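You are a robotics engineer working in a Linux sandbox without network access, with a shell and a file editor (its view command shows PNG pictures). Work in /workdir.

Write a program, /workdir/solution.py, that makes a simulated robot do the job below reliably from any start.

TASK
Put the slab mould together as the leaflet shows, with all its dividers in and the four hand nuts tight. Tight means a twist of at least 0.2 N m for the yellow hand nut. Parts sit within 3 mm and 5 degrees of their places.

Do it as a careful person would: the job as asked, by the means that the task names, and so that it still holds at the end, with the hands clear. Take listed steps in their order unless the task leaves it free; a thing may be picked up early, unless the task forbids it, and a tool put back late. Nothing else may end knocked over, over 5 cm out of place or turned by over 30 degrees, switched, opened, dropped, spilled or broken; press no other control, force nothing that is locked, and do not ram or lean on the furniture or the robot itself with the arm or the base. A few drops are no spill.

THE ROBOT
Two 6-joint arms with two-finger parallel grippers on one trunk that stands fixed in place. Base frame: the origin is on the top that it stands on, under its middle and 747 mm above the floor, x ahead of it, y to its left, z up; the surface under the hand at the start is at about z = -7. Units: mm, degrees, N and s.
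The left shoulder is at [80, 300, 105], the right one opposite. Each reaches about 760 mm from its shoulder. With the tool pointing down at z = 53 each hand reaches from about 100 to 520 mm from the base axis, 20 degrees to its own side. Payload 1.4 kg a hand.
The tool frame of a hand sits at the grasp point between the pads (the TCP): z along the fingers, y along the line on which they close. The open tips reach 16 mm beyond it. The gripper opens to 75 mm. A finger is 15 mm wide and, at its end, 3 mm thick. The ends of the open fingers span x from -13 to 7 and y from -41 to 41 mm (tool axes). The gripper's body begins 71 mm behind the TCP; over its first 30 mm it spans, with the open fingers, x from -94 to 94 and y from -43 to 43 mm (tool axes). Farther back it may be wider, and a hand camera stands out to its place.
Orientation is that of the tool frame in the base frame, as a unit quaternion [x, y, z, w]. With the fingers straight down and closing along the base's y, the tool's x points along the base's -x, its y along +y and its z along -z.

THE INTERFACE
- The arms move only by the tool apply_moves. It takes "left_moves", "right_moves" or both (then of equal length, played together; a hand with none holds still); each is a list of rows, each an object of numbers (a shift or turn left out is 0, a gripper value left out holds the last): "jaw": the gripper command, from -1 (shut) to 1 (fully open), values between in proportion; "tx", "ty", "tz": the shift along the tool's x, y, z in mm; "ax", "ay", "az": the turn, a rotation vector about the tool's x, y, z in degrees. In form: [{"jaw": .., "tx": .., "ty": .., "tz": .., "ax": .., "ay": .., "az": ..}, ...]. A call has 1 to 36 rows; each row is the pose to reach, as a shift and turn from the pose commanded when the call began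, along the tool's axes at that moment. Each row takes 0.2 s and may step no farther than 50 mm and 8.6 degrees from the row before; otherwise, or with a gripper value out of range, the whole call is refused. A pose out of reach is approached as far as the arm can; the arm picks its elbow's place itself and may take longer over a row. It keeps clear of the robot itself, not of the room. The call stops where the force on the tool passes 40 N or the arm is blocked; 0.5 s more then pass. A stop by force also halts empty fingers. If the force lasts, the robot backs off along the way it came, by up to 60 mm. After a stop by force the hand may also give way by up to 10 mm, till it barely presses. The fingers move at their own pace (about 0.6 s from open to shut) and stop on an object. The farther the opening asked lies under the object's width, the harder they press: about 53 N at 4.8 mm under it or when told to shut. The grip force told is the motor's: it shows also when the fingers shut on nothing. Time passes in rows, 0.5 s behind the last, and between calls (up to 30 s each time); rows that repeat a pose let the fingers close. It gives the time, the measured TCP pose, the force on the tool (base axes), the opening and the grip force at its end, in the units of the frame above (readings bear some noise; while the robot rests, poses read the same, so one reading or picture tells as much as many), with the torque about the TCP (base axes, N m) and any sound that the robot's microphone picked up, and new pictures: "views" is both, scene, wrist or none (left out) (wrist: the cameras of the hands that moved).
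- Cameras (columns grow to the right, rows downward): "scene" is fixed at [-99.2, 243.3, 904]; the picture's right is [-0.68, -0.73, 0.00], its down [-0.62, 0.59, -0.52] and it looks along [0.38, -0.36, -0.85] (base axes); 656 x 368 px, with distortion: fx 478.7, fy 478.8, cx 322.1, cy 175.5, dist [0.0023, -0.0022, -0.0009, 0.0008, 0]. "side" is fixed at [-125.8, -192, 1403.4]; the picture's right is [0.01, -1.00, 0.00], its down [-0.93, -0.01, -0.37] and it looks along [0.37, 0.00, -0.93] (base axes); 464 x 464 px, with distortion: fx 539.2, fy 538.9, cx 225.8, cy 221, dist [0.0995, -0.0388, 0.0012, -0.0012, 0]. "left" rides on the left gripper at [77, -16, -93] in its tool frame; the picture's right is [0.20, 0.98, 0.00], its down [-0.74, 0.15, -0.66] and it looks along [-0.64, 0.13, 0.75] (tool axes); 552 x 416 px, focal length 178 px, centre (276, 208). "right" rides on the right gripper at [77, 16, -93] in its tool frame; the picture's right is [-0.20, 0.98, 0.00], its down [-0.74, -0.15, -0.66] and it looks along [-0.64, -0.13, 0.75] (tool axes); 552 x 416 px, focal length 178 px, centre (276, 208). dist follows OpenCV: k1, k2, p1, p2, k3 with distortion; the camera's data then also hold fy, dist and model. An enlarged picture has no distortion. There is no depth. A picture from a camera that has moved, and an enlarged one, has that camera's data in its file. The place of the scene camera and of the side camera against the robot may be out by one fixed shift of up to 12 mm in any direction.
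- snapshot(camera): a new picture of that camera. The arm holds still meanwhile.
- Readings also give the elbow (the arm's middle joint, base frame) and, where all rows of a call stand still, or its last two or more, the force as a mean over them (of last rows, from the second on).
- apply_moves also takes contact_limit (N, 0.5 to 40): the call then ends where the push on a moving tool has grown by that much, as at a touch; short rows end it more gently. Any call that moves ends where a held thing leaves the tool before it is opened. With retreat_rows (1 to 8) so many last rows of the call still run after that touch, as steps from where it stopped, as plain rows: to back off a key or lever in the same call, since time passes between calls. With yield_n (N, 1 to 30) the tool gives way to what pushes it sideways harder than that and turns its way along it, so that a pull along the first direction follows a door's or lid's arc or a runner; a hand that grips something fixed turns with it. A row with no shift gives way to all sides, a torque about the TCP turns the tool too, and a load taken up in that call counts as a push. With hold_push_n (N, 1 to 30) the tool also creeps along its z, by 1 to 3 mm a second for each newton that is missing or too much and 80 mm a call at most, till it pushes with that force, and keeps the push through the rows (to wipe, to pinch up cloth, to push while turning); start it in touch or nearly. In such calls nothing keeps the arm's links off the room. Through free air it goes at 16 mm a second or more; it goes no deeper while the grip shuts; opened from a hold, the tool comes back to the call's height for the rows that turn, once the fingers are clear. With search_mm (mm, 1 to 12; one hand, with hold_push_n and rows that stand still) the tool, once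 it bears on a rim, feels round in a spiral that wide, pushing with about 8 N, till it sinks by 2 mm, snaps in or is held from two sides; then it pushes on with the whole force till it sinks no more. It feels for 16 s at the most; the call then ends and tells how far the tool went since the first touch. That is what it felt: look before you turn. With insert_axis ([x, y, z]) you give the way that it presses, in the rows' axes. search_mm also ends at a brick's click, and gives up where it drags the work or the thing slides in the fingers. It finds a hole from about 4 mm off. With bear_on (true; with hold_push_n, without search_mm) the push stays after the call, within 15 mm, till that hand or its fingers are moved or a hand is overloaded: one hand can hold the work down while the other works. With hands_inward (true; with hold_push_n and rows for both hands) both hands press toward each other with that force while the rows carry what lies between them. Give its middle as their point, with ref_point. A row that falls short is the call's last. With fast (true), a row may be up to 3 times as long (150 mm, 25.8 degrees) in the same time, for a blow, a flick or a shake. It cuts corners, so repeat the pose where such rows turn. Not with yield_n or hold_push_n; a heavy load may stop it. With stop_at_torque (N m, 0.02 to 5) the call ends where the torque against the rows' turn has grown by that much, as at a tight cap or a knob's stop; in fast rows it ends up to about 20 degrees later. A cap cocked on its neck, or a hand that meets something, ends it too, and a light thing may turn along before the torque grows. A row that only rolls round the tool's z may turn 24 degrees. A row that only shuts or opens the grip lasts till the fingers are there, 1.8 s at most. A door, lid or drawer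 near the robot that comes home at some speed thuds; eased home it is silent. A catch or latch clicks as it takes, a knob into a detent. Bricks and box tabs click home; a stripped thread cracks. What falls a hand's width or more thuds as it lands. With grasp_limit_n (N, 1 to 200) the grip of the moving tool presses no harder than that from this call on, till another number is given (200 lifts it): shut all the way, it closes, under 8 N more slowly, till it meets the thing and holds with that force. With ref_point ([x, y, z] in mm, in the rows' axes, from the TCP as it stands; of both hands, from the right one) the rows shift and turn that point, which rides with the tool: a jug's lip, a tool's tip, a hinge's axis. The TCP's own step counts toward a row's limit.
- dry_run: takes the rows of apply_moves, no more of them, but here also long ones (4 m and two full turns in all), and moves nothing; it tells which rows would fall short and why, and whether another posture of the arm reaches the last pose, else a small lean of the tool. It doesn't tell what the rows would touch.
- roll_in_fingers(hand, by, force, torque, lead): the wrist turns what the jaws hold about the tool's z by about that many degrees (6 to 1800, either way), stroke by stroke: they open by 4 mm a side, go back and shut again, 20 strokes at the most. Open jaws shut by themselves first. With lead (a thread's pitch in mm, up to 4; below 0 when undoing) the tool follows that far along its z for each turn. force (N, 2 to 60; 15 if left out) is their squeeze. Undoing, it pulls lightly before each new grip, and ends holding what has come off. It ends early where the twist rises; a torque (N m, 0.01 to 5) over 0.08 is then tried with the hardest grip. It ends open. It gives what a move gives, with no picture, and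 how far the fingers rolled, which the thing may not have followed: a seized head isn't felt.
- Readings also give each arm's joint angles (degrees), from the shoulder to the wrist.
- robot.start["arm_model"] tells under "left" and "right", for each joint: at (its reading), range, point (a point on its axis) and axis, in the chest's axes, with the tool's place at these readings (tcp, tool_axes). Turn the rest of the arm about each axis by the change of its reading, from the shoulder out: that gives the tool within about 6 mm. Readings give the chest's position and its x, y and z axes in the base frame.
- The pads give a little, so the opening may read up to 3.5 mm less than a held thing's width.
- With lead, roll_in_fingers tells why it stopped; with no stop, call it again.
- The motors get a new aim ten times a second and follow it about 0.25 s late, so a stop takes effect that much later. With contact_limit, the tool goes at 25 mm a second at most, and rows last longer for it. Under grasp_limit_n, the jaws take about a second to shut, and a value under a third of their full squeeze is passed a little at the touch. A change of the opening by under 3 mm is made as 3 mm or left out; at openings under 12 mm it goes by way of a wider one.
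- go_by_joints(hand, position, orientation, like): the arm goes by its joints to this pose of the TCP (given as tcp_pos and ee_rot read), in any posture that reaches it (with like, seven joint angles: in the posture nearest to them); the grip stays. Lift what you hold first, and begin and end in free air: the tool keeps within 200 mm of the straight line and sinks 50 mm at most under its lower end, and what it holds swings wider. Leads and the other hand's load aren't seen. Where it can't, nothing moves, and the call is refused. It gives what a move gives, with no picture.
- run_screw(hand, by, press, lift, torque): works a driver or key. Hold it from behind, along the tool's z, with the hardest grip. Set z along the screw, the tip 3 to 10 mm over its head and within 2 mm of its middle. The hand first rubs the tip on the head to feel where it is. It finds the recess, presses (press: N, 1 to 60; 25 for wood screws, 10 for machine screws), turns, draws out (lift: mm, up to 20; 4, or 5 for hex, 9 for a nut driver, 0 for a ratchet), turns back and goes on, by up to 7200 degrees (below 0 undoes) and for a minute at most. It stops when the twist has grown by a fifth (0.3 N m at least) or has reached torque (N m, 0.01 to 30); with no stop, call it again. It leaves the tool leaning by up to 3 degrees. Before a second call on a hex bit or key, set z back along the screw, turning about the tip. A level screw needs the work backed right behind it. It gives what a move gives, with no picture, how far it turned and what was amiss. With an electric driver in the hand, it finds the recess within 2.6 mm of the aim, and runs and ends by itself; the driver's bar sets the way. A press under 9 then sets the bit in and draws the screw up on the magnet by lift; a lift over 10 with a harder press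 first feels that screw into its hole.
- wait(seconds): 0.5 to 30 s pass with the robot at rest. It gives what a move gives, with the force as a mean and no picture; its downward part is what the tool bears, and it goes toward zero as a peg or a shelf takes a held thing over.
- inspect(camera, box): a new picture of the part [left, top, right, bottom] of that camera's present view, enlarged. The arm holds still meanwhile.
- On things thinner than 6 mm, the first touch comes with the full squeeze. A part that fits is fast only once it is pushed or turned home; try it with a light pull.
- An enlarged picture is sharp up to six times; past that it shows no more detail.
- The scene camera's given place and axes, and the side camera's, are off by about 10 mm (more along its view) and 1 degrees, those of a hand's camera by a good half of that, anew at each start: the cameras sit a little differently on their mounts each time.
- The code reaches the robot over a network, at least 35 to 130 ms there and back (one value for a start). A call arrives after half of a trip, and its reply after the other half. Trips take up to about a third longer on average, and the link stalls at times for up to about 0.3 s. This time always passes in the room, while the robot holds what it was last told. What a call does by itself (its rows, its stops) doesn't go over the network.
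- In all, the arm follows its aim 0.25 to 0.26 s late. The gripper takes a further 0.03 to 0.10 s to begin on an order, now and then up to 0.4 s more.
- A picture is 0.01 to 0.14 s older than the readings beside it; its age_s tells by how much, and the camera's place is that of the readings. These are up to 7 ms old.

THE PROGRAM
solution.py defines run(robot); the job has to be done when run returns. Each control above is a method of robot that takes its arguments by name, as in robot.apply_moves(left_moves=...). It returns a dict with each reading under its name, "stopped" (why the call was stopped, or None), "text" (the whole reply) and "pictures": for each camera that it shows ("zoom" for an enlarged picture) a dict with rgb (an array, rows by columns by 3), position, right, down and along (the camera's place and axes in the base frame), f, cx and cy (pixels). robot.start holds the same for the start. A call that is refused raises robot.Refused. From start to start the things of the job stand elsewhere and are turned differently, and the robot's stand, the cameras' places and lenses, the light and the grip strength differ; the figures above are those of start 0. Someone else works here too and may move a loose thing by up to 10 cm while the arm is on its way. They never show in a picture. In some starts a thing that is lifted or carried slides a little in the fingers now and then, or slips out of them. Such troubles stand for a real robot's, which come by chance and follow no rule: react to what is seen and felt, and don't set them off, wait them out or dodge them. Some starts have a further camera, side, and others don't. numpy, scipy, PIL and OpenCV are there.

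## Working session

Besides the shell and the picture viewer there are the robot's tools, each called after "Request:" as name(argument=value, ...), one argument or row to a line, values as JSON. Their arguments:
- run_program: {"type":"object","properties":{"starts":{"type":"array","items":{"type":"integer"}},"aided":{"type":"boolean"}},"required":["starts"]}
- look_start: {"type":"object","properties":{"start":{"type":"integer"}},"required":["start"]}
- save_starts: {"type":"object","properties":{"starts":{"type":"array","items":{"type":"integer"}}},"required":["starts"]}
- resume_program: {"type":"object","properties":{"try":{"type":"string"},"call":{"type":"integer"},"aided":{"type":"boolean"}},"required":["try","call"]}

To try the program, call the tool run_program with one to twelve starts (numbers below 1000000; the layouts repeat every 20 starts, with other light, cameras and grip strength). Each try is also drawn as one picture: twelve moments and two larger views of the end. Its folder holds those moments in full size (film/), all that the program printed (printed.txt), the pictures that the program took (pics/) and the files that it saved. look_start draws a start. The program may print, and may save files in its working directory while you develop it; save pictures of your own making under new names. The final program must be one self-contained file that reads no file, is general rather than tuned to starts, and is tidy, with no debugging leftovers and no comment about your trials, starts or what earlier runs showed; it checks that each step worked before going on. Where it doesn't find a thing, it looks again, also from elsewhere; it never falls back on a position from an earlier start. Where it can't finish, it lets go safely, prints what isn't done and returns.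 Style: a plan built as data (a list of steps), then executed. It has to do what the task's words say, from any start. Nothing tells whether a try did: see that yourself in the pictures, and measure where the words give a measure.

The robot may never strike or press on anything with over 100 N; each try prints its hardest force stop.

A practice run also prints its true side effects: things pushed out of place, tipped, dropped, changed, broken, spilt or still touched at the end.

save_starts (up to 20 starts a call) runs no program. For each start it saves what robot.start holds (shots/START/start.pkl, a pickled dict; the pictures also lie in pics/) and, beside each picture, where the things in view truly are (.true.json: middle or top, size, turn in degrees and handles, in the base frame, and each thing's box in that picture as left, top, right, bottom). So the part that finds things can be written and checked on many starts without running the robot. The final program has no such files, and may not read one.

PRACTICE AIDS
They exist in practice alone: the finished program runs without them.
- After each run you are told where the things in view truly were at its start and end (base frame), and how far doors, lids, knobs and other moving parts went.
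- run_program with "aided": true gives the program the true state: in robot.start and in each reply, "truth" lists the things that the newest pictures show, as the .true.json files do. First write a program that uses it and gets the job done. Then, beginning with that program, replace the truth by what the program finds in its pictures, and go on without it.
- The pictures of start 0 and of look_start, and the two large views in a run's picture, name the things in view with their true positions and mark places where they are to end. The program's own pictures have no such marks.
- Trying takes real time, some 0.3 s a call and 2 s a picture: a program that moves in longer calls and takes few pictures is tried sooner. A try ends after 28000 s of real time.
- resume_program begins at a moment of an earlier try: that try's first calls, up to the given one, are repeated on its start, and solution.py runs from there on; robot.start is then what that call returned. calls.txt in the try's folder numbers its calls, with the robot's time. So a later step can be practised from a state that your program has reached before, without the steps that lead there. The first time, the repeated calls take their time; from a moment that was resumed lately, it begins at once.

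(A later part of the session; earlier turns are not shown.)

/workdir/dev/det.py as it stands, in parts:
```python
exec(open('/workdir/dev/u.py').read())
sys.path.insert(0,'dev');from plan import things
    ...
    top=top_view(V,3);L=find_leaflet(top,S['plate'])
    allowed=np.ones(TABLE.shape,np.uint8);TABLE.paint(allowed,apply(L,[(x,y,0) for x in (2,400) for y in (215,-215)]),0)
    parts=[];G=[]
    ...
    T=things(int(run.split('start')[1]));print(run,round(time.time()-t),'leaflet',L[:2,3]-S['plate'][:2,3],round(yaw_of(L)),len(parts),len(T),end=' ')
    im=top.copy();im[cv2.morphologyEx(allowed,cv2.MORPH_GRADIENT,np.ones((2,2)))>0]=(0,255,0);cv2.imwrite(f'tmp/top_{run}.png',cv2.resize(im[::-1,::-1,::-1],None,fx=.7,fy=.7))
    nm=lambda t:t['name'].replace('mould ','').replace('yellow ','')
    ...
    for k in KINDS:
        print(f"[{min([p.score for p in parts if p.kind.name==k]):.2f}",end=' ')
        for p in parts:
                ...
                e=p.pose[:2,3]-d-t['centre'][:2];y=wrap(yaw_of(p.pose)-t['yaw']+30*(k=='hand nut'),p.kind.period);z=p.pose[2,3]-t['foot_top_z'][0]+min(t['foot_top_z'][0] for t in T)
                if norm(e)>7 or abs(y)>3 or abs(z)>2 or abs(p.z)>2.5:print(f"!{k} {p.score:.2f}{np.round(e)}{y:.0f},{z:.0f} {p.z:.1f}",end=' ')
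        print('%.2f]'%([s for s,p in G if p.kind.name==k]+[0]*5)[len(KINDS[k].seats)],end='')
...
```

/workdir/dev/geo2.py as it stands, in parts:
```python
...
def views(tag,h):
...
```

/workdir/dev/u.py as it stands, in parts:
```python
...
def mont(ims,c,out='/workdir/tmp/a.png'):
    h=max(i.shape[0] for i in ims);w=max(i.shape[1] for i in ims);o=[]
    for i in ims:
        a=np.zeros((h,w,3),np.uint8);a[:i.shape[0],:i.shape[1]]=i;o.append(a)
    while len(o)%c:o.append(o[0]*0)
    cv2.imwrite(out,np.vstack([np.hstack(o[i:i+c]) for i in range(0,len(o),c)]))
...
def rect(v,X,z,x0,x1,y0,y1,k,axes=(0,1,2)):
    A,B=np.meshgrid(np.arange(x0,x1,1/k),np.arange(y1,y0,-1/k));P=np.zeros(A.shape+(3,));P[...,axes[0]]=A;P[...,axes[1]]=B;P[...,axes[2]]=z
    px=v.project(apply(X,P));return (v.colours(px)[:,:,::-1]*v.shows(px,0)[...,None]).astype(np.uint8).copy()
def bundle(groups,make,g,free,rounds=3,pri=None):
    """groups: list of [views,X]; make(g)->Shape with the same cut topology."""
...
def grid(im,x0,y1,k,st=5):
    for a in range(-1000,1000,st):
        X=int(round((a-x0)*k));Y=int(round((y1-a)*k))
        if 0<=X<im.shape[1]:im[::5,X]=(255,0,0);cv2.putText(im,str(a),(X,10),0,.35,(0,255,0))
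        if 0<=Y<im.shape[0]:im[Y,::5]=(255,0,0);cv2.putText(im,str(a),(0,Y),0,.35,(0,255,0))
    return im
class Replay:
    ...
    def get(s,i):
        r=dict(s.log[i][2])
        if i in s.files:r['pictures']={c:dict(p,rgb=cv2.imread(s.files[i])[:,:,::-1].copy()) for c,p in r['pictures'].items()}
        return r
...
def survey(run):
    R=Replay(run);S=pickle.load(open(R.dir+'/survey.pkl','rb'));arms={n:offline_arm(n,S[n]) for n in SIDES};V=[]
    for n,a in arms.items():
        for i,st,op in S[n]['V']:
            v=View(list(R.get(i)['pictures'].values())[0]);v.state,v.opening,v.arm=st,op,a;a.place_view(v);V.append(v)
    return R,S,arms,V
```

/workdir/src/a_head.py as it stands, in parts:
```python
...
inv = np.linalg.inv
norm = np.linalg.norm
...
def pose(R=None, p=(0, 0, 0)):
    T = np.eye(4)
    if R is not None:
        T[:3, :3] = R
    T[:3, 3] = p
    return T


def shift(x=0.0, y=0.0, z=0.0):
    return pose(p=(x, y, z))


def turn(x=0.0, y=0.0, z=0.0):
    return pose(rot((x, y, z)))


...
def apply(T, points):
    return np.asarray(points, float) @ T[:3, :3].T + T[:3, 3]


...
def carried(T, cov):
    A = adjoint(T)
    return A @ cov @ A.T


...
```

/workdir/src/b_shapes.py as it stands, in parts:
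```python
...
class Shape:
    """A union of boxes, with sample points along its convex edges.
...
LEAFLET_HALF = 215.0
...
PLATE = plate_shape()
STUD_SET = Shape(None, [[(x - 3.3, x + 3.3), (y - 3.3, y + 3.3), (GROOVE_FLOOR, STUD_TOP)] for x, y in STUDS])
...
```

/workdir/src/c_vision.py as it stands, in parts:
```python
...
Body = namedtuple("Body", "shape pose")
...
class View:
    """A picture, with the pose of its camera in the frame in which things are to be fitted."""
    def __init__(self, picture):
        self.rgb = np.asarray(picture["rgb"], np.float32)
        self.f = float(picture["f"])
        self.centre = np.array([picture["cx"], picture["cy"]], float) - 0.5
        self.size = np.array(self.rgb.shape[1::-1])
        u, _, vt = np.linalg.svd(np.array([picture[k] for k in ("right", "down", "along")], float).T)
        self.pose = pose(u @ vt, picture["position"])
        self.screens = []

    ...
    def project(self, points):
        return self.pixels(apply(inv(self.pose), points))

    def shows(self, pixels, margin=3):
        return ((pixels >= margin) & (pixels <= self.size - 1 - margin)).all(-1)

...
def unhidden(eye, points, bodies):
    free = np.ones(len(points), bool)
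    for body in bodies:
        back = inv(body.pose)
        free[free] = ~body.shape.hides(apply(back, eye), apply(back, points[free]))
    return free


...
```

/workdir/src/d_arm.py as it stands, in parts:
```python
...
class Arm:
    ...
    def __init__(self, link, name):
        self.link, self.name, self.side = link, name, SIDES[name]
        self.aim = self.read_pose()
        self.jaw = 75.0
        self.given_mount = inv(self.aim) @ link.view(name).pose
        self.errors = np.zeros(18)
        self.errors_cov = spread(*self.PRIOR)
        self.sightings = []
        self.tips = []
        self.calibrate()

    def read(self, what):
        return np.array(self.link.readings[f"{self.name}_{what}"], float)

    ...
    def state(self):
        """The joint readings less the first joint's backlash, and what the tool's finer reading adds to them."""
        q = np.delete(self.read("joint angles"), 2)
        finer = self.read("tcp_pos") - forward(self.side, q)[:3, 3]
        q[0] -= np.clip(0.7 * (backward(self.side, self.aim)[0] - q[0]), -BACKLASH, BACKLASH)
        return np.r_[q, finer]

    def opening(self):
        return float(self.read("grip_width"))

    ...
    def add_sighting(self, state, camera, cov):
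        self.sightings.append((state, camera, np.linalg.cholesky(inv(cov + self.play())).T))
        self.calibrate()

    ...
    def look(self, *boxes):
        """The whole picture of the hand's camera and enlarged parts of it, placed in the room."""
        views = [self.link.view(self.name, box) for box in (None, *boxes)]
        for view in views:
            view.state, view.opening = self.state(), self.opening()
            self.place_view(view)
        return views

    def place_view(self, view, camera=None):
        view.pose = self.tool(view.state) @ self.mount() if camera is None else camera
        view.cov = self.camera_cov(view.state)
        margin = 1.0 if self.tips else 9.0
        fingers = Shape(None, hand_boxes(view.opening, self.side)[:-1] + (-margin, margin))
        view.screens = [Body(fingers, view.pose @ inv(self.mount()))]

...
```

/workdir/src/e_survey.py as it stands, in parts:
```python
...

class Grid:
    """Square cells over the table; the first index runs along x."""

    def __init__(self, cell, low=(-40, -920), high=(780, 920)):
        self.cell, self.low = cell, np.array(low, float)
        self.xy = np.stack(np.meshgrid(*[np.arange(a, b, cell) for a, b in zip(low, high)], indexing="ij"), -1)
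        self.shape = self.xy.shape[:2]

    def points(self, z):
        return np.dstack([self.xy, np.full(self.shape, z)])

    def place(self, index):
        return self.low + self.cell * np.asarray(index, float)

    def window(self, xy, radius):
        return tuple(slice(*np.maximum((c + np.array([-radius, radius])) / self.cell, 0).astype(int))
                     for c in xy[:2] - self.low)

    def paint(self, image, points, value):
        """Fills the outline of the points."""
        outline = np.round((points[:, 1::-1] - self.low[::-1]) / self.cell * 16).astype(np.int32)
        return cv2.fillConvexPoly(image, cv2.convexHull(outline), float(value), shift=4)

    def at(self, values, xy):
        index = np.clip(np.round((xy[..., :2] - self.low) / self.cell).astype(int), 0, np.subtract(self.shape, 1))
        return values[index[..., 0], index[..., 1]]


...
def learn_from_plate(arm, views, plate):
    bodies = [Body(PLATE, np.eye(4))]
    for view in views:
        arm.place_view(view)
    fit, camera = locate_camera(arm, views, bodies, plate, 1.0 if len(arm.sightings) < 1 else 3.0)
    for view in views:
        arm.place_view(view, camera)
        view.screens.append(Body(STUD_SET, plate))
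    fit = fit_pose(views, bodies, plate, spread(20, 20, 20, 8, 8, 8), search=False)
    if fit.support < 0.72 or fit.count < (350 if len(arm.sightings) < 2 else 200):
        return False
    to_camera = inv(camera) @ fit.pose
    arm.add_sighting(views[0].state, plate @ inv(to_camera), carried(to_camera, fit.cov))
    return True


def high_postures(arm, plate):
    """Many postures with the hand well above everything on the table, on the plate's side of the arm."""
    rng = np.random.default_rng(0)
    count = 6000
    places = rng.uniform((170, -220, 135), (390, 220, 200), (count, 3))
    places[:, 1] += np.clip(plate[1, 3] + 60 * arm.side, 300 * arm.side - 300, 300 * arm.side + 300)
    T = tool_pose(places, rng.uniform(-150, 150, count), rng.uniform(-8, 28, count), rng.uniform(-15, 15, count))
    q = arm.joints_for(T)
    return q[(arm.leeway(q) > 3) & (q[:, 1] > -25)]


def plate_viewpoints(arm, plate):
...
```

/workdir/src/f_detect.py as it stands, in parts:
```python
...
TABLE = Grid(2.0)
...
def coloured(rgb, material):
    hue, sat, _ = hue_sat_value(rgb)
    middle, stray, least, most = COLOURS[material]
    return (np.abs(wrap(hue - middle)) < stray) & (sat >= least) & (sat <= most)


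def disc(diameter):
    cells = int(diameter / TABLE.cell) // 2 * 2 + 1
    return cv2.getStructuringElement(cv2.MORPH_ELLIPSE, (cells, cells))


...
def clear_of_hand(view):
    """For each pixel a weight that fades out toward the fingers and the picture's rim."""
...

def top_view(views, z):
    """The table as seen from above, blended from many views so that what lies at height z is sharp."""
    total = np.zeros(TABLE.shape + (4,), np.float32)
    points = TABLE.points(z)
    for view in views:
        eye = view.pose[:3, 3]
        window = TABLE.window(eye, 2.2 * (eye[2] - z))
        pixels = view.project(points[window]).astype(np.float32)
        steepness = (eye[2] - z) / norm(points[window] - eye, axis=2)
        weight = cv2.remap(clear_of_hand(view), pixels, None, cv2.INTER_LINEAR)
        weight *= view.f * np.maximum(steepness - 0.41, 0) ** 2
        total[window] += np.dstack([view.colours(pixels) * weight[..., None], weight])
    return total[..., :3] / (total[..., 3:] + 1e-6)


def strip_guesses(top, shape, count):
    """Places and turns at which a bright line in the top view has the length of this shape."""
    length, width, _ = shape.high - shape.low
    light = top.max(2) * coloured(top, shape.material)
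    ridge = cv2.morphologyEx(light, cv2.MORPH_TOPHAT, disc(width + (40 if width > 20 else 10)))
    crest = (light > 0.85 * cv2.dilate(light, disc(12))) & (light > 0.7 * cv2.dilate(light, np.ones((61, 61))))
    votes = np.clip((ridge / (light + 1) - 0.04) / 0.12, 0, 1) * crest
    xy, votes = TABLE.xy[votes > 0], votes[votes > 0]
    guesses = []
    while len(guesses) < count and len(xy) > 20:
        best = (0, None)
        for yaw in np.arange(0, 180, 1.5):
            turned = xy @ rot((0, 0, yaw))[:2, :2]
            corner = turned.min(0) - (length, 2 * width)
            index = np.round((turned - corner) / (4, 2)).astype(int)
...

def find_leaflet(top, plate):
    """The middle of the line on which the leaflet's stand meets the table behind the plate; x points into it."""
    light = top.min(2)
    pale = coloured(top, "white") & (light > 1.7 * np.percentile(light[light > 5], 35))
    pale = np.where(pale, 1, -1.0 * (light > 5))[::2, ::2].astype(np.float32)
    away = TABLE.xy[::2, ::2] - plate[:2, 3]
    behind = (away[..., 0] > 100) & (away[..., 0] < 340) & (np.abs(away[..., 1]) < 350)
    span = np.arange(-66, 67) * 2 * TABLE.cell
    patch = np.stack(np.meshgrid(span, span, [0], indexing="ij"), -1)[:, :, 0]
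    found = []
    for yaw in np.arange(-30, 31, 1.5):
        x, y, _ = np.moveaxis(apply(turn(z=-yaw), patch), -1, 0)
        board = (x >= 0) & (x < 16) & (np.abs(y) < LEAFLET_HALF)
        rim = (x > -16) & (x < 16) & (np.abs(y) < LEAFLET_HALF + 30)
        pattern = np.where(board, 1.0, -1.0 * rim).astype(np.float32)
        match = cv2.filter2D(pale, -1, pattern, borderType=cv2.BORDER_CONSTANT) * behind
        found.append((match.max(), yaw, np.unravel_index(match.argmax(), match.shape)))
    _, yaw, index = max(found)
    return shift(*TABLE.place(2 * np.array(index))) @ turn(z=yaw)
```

View /workdir/tmp/a.png

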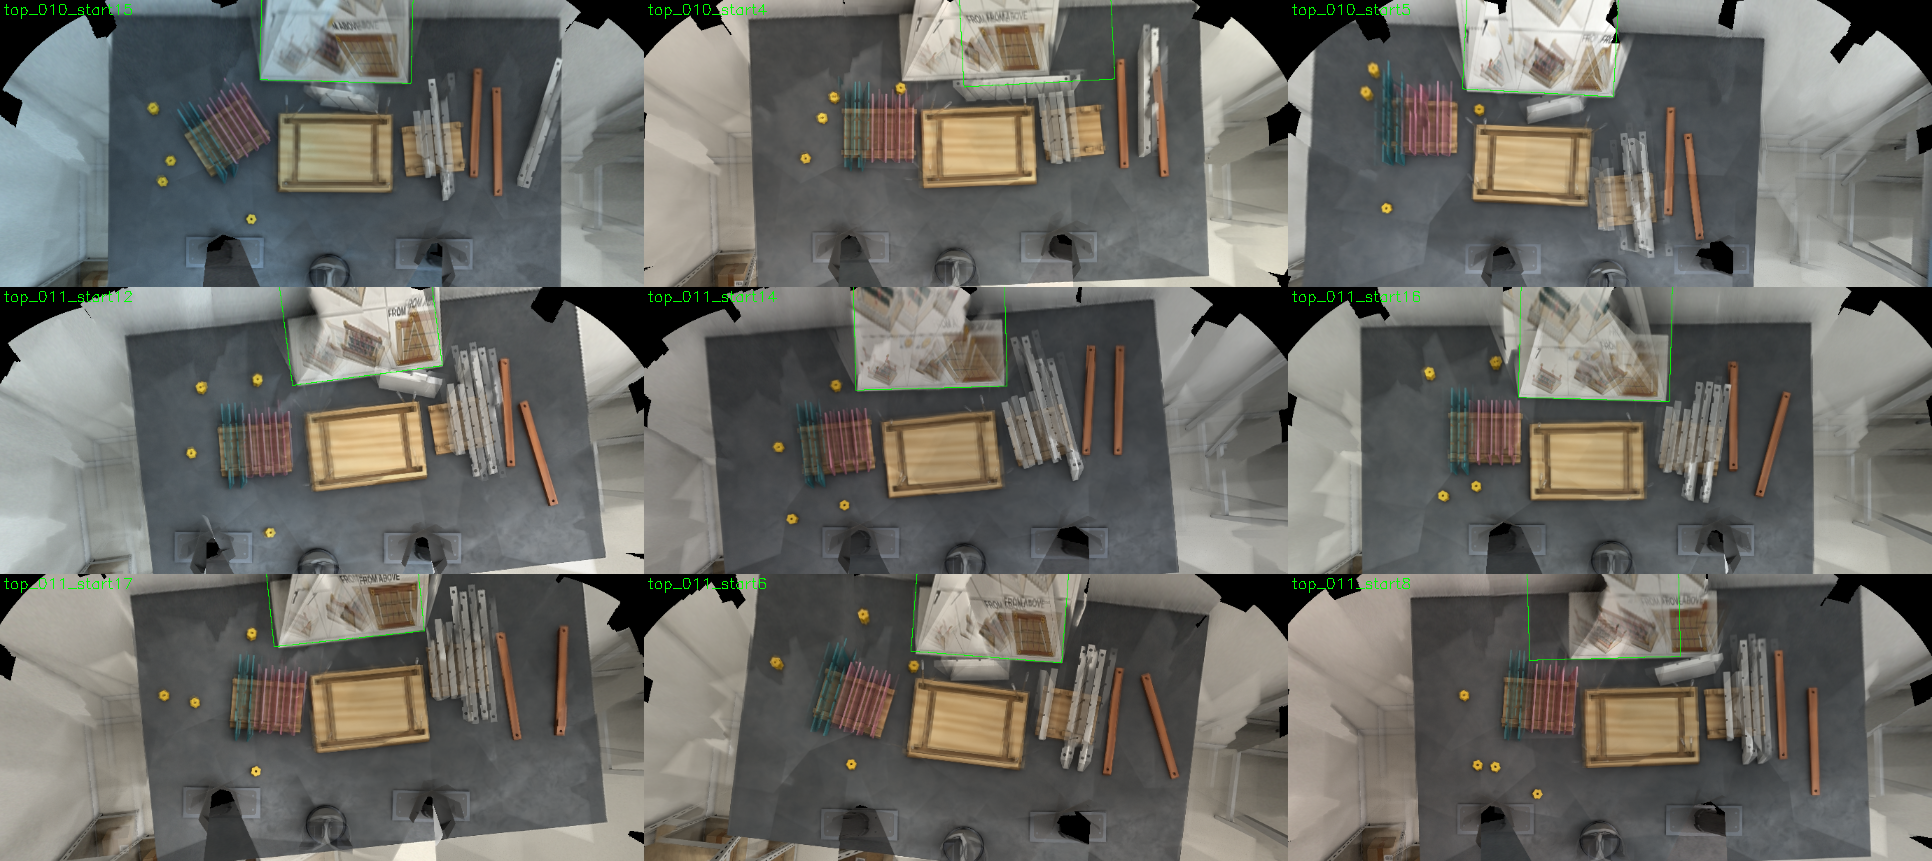

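```bash
cd /workdir && python3 - <<'E'
s=open('src/d_arm.py').read()
s=s.replace("        self.tips = []\n","        self.tips = []\n        self.greys = []\n")
s=s.replace('''            view.state, view.opening = self.state(), self.opening()
''','''            view.state, view.opening = self.state(), self.opening()
            view.cast = np.median(self.greys, axis=0) if self.greys else np.ones(3)
            view.rgb /= view.cast
''')
open('src/d_arm.py','w').write(s)
s=open('src/c_vision.py').read()
s=s.replace('np.asarray(picture["rgb"], np.float32)','np.array(picture["rgb"], np.float32)')
open('src/c_vision.py','w').write(s)
s=open('src/e_survey.py').read()
s=s.replace('''    arm.add_sighting(views[0].state, plate @ inv(to_camera), carried(to_camera, fit.cov))
    return True
''','''    arm.add_sighting(views[0].state, plate @ inv(to_camera), carried(to_camera, fit.cov))
    learn_colour_cast(arm, views[0], plate)
    return True


def learn_colour_cast(arm, view, plate):
    """Takes the table round the plate for grey."""
    ring = np.array([(x, y, 0) for x in range(-190, 191, 10) for y in range(-140, 141, 10)])
    ring = apply(plate, ring[(np.abs(ring[:, :2]) > PLATE.high[:2] + 8).any(1)])
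    pixels = view.project(ring[unhidden(view.pose[:3, 3], ring, view.screens + [Body(PLATE, plate)])])
    if view.shows(pixels).sum() > 60:
        colours = view.colours(pixels[view.shows(pixels)])
        grey = np.median(colours[colours.max(1) <= np.median(colours.max(1))], axis=0) + 1
        arm.greys.append(view.cast * grey / grey.mean() / TABLE_TINT)
''')
s=s.replace("class Grid:","TABLE_TINT = np.array([0.97, 1.0, 1.03])\n\n\nclass Grid:")
open('src/e_survey.py','w').write(s)
s=open('src/f_detect.py').read()
a=s.index('def top_view');b=s.index('def strip_guesses')
s=s[:a]+'''def top_view(views, z):
    """The table as seen from above, blended from many views so that what lies at height z is sharp.

    The table itself comes out with a brightness of about 1.
    """
    total = np.zeros(TABLE.shape + (4,), np.float32)
    points = TABLE.points(z)
    for view in views:
        eye = view.pose[:3, 3]
        window = TABLE.window(eye, 2.2 * (eye[2] - z))
        pixels = view.project(points[window]).astype(np.float32)
        steepness = (eye[2] - z) / norm(points[window] - eye, axis=2)
        weight = cv2.remap(clear_of_hand(view), pixels, None, cv2.INTER_LINEAR)
        weight *= view.f * np.maximum(steepness - 0.41, 0) ** 2
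        colours = view.colours(pixels)
        greys = colours[(weight > 0) & coloured(colours, "white"), 1]
        level = np.clip(np.percentile(greys, 20), 35, 130) if len(greys) > 500 else 75
        total[window] += np.dstack([colours * (weight / level)[..., None], weight])
    return total[..., :3] / (total[..., 3:] + 1e-6)


'''+s[b:]
s=s.replace("ridge / (light + 1)","ridge / (light + 0.01)")
a=s.index('def find_leaflet')
s=s[:a]+'''def find_table(top):
    dark = (top.max(2) > 0.5) & (top.max(2) < 1.4) & coloured(top, "white")
    labels, _ = ndimage.label(cv2.morphologyEx(dark.astype(np.uint8), cv2.MORPH_OPEN, disc(16)))
    cells = TABLE.xy[labels == np.bincount(labels[labels > 0]).argmax()]
    return TABLE.paint(np.zeros(TABLE.shape, np.uint8), cells, 1)


def find_leaflet(top, plate):
    """The middle of the line on which the leaflet's stand meets the table behind the plate; x points into it."""
    light = top.max(2)[::2, ::2]
    pale = np.where(light > 1.5, 1, -1.0 * (light > 0.1)).astype(np.float32)
    away = TABLE.xy[::2, ::2] - plate[:2, 3]
    behind = (away[..., 0] > 100) & (away[..., 0] < 300) & (np.abs(away[..., 1]) < 300)
    span = np.arange(-70, 71) * 2 * TABLE.cell
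    patch = np.stack(np.meshgrid(span, span, [0], indexing="ij"), -1)[:, :, 0]
    found = []
    for yaw in np.arange(-21, 22, 1.5):
        x, y, _ = np.moveaxis(apply(turn(z=-yaw), patch), -1, 0)
        board = (x >= 0) & (x < 70) & (np.abs(y) < LEAFLET_HALF)
        rim = (x > -16) & (x < 30) & (np.abs(y) < LEAFLET_HALF + 30)
        pattern = np.where(board, 1.0, -1.0 * rim).astype(np.float32)
        match = cv2.filter2D(pale, -1, pattern, borderType=cv2.BORDER_CONSTANT) * behind
        found.append((match.max(), yaw, np.unravel_index(match.argmax(), match.shape)))
    _, yaw, index = max(found)
    return shift(*TABLE.place(2 * np.array(index))) @ turn(z=yaw)
'''
open('src/f_detect.py','w').write(s)
s=open('dev/u.py').read()
s=s.replace("    return R,S,arms,V","""    for a in arms.values():
        a.greys=[]
        for v in V[::2]:
            if v.arm is a:v.cast=np.ones(3);learn_colour_cast(a,v,S['plate'])
        for v in V:
            if v.arm is a and a.greys:v.rgb/=np.median(a.greys,0)
    return R,S,arms,V""")
open('dev/u.py','w').write(s)
s=open('dev/det.py').read()
s=s.replace("allowed=np.ones(TABLE.shape,np.uint8)","allowed=find_table(top)").replace("im=top.copy()","im=np.clip(top*75,0,255).astype(np.uint8)").replace("if p.kind.name==k]):.2f","if p.kind.name==k],default=0):.2f").replace("norm(e)>7","norm(e)>14").replace(" or abs(p.z)>2.5","")
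s+="    print('   z',np.round([p.z for p in parts],1))\n"
open('dev/det.py','w').write(s)
E
export OMP_NUM_THREADS=1 OPENBLAS_NUM_THREADS=1; python3 dev/det.py 010_start{4,5,15,18} 011_start{0,2} & python3 dev/det.py 011_start{6,8,12,14,16,17} > tmp/o2; wait; cat tmp/o2; python3 dev/m.py tmp/a.png 3 tmp/top_*
```

```text
010_start4 14 leaflet [217.77   0.89] 9 16 16 [0.89 0.42][0.88 0.23][0.76 0.00][0.85 0.00][0.86 0.00][0.83 0.00]
   z [-2.2 -1.7 -0.7 -1.7  0.  -0.1 -3.3 -3.4 -4.2 -1.9 -1.7 -1.7 -2.5 -0.7 -0.6 -0.3]
010_start5 11 leaflet [205.42 -21.31] -3 10 16 [0.00 0.16][0.00 0.24][0.75 0.00][0.78 0.00][0.00 0.00][0.84 0.84]
   z [-4.7 -4.4 -2.4 -2.3 -2.7 -2.3 -1.6 -2.3 -2.5 -2.6]
010_start15 14 leaflet [207.01   6.61] -2 16 16 [0.90 0.30][0.93 0.28][0.65 0.00][0.79 0.00][0.83 0.00][0.80 0.80]
   z [-2.5 -0.7 -2.5 -2.7 -3.9 -2.7 -2.6 -3.  -2.4 -2.8 -2.  -2.   1.3  2.   0.3  0.5]
010_start18 14 leaflet [200.26  -8.69] -3 16 16 [0.87 0.31][0.85 0.32][0.66 0.00][0.76 0.00][0.87 0.00][0.79 0.85]
   z [-1.  -1.7 -2.6 -2.6 -5.1 -4.7 -2.1 -5.1 -5.1 -5.8 -1.1  0.9 -0.8 -0.9 -1.2 -3.1]
011_start0 14 leaflet [207.16 -44.54] 0 16 16 [0.84 0.46][0.91 0.30][0.67 0.00][0.79 0.00][0.87 0.00][0.77 0.77]
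   z [-2.6  4.3 -2.9 -1.6 -2.5 -4.9 -4.1 -5.  -3.2 -2.8 -6.9 -0.4 -1.1 -4.2 -2.  -2.8]
011_start2 14 leaflet [158.63 -27.13] -3 16 16 [0.86 0.26][0.92 0.25][0.66 0.00][0.80 0.00][0.94 0.00][0.77 0.77]
   z [-1.8 -2.2 -2.  -1.8 -0.5 -0.1 -1.7 -0.9 -4.4 -1.8 -2.3 -1.5 -1.9 -0.4 -1.6 -1.9]
011_start6 14 leaflet [191.43 -61.79] -3 16 16 [0.89 0.34][0.88 0.26][0.80 0.00][0.88 0.00][0.89 0.00][0.82 0.80]
   z [-1.8 -1.5 -2.3 -1.5 -3.1 -2.5 -2.2 -2.2 -2.4 -2.  -1.1 -0.2 -1.2  0.4 -1.9 -1. ]
011_start8 13 leaflet [198.59  -5.66] 2 16 16 [0.84 0.34][0.87 0.33][0.80 0.00][0.85 0.00][0.89 0.00][0.89 0.00]
   z [-2.2 -1.6 -1.8 -1.2 -2.7 -2.3 -2.8 -2.5 -2.4 -2.8 -0.5 -2.2 -1.8 -0.4 -0.9 -1.2]
011_start12 14 leaflet [204.83 -12.45] 7 16 16 [0.94 0.49][0.92 0.35][0.73 0.00][0.85 0.00][0.97 0.10][0.83 0.82]
   z [-2.9 -3.1 -2.6 -3.2 -1.4 -2.1 -2.9 -2.8 -2.8 -2.3 -2.5 -3.4 -2.5 -2.3 -1.3 -1.1]
011_start14 14 leaflet [192.57  27.59] 2 16 16 [0.92 0.27][0.93 0.31][0.72 0.00][0.79 0.00][0.95 0.00][0.83 0.00]
   z [-1.4 -1.1 -2.  -1.8 -0.8 -0.7 -0.8 -2.3 -0.9 -0.8 -0.9 -2.7  2.   0.6  1.4  0.6]
011_start16 14 leaflet [179.18 -12.69] -2 16 16 [0.91 0.28][0.89 0.24][0.75 0.00][0.81 0.00][0.94 0.00][0.81 0.81]
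   z [-0.4 -0.4 -1.6 -2.1 -3.8 -3.4 -1.6 -1.8 -1.8 -1.6 -1.  -1.4 -1.8 -1.9 -0.7 -1.3]
011_start17 14 leaflet [201.97  43.92] 7 16 16 [0.87 0.25][0.88 0.32][0.80 0.00][0.84 0.00][0.97 0.00][0.87 0.86]
   z [-1.9 -2.1 -2.4 -2.2 -3.9 -3.6 -3.9 -3.5 -3.6 -4.1 -2.3 -1.3 -0.1 -3.2 -0.5 -1.9]
```

View /workdir/tmp/a.png

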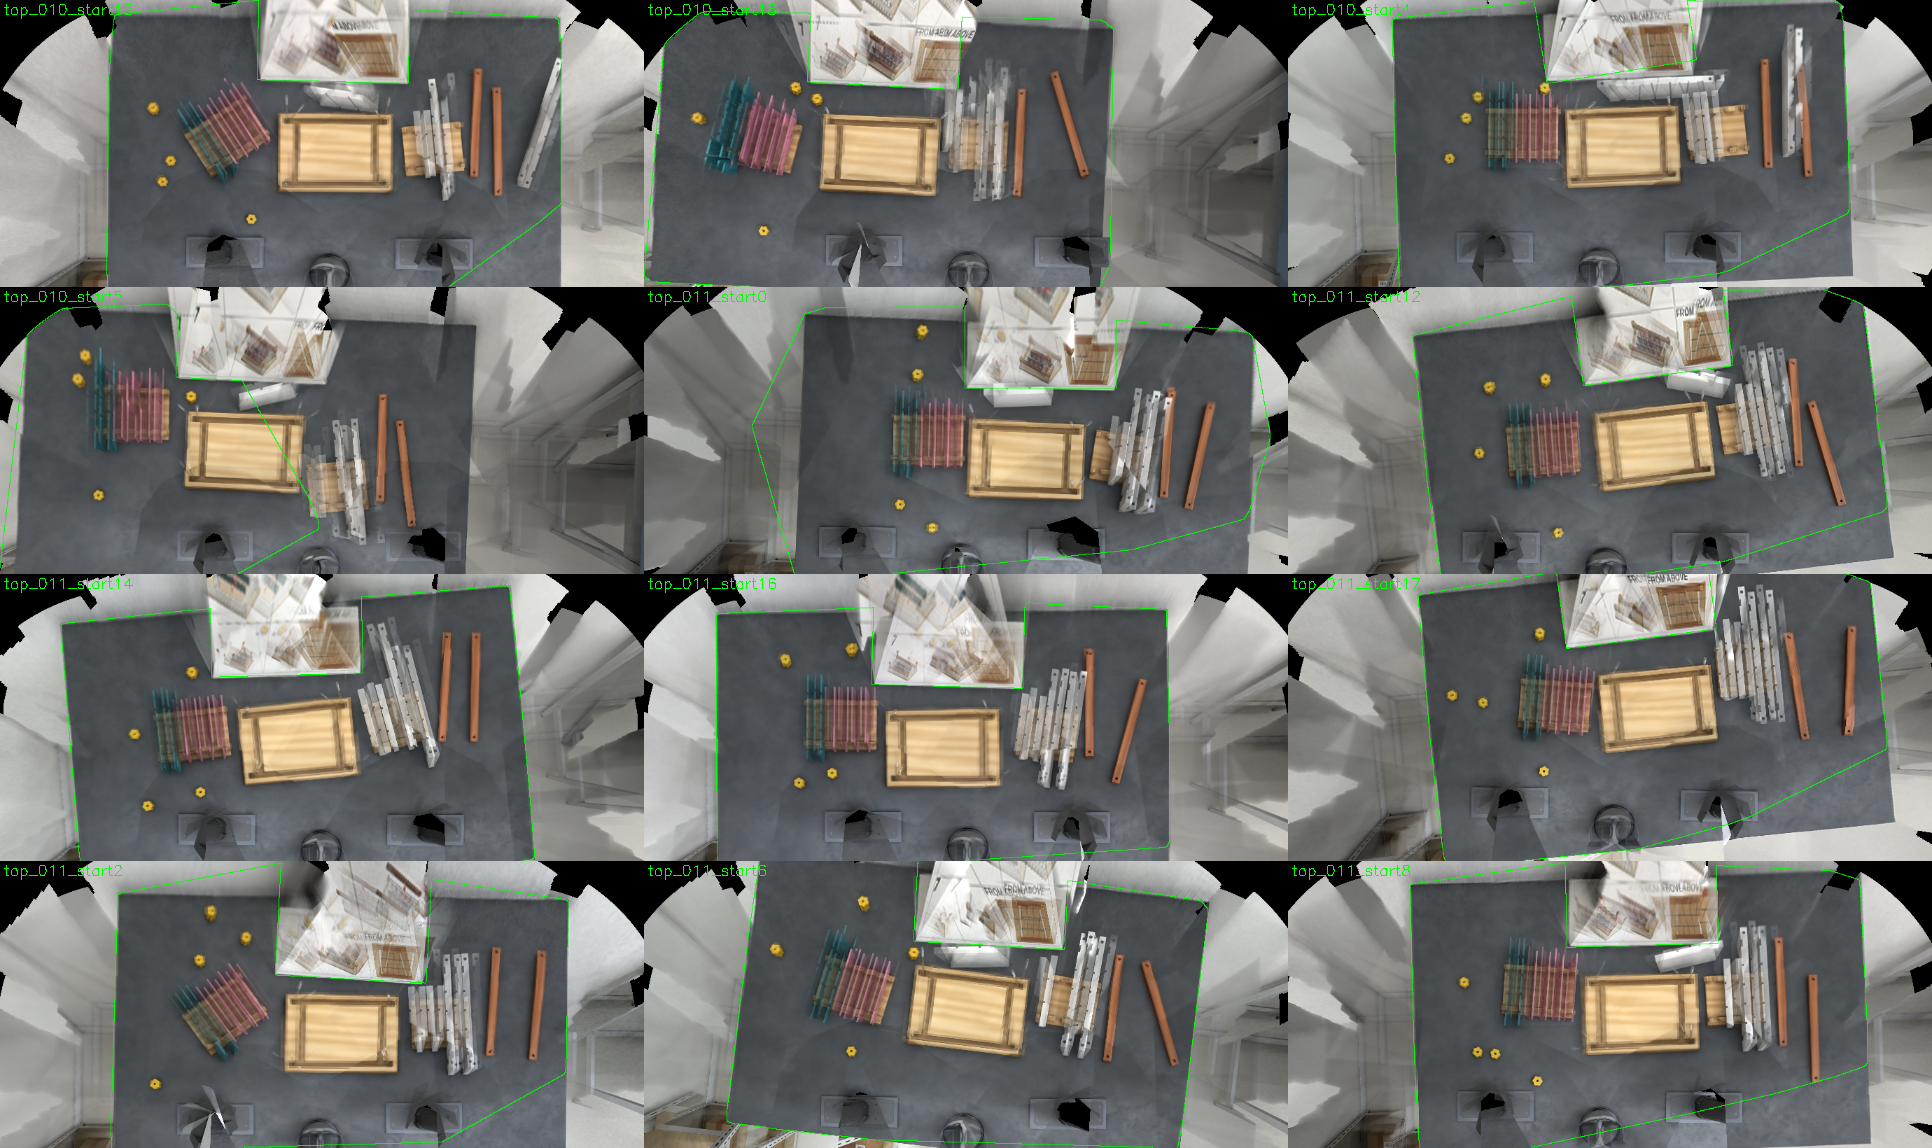

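```bash
cd /workdir && cat > tmp/t2.py <<'E'
exec(open('/workdir/dev/u.py').read())
def make(g):
    bot,fl,L,W,x0,x1,x2,y0,y1=g;top=(fl,17.)
    boxes = [[(-L, L), (-W, W), (bot, fl)], [(-x0, x0), (-y0, y0), top]]
    for s in (1, -1):
        boxes += [[(s * x1, s * x2), (-y0, y0), top], [(s * x2, s * L), (-y1, y1), top],[(-L, L), (s * y1, s * W), top]]
    sh=Shape("wood", boxes);return sh
groups=[];ims=[]
for run in ('011_start8','011_start14','010_start4'):
    R,S,arms,V=survey(run)
    for n,a in arms.items():
        idx=[i for i,l in enumerate(R.log) if l[0]=='snapshot' and l[1]['camera']==n][1:12]
        for i,(st,cam,_) in list(zip(idx,a.sightings))[::2]:
            vs=[View(list(R.get(j)['pictures'].values())[0]) for j in (i,i+1)]
            for v in vs:v.state=st;v.opening=50;a.place_view(v,cam);v.screens.append(Body(STUD_SET,S['plate']))
            groups.append([vs,S['plate']])
bundle(groups,make,[0,11,162,106,107.5,123.5,151.5,78.5,94.5],list(range(9)))
# groove wall profile
for vs,X in groups:
    v=vs[1];e=apply(inv(X),v.pose[:3,3])
    for s in (1,-1):
        px=v.project(apply(X,[(x,s*94.5,12) for x in (-40,40)]))
        if v.shows(px).all() and 0.35<(94.5-s*e[1])/e[2]<1.2:
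            im=rect(v,X,s*94.5,-5,5,0,24,12,(0,2,1));ims.append(grid(im,-5,24,12,2))
mont(ims[:12],12)
E
python3 tmp/t2.py
```

```text
[ -0.16  11.   162.01 105.94 107.47 123.47 151.48  78.46  94.51] 0.975
[ -0.17  11.   162.   105.95 107.47 123.45 151.47  78.47  94.52] 0.975
[ -0.17  11.   162.01 105.96 107.47 123.45 151.47  78.48  94.52] 0.975
sd [ 0.09 10.    0.8   0.52  0.53  0.61  0.75  0.39  0.47]
```

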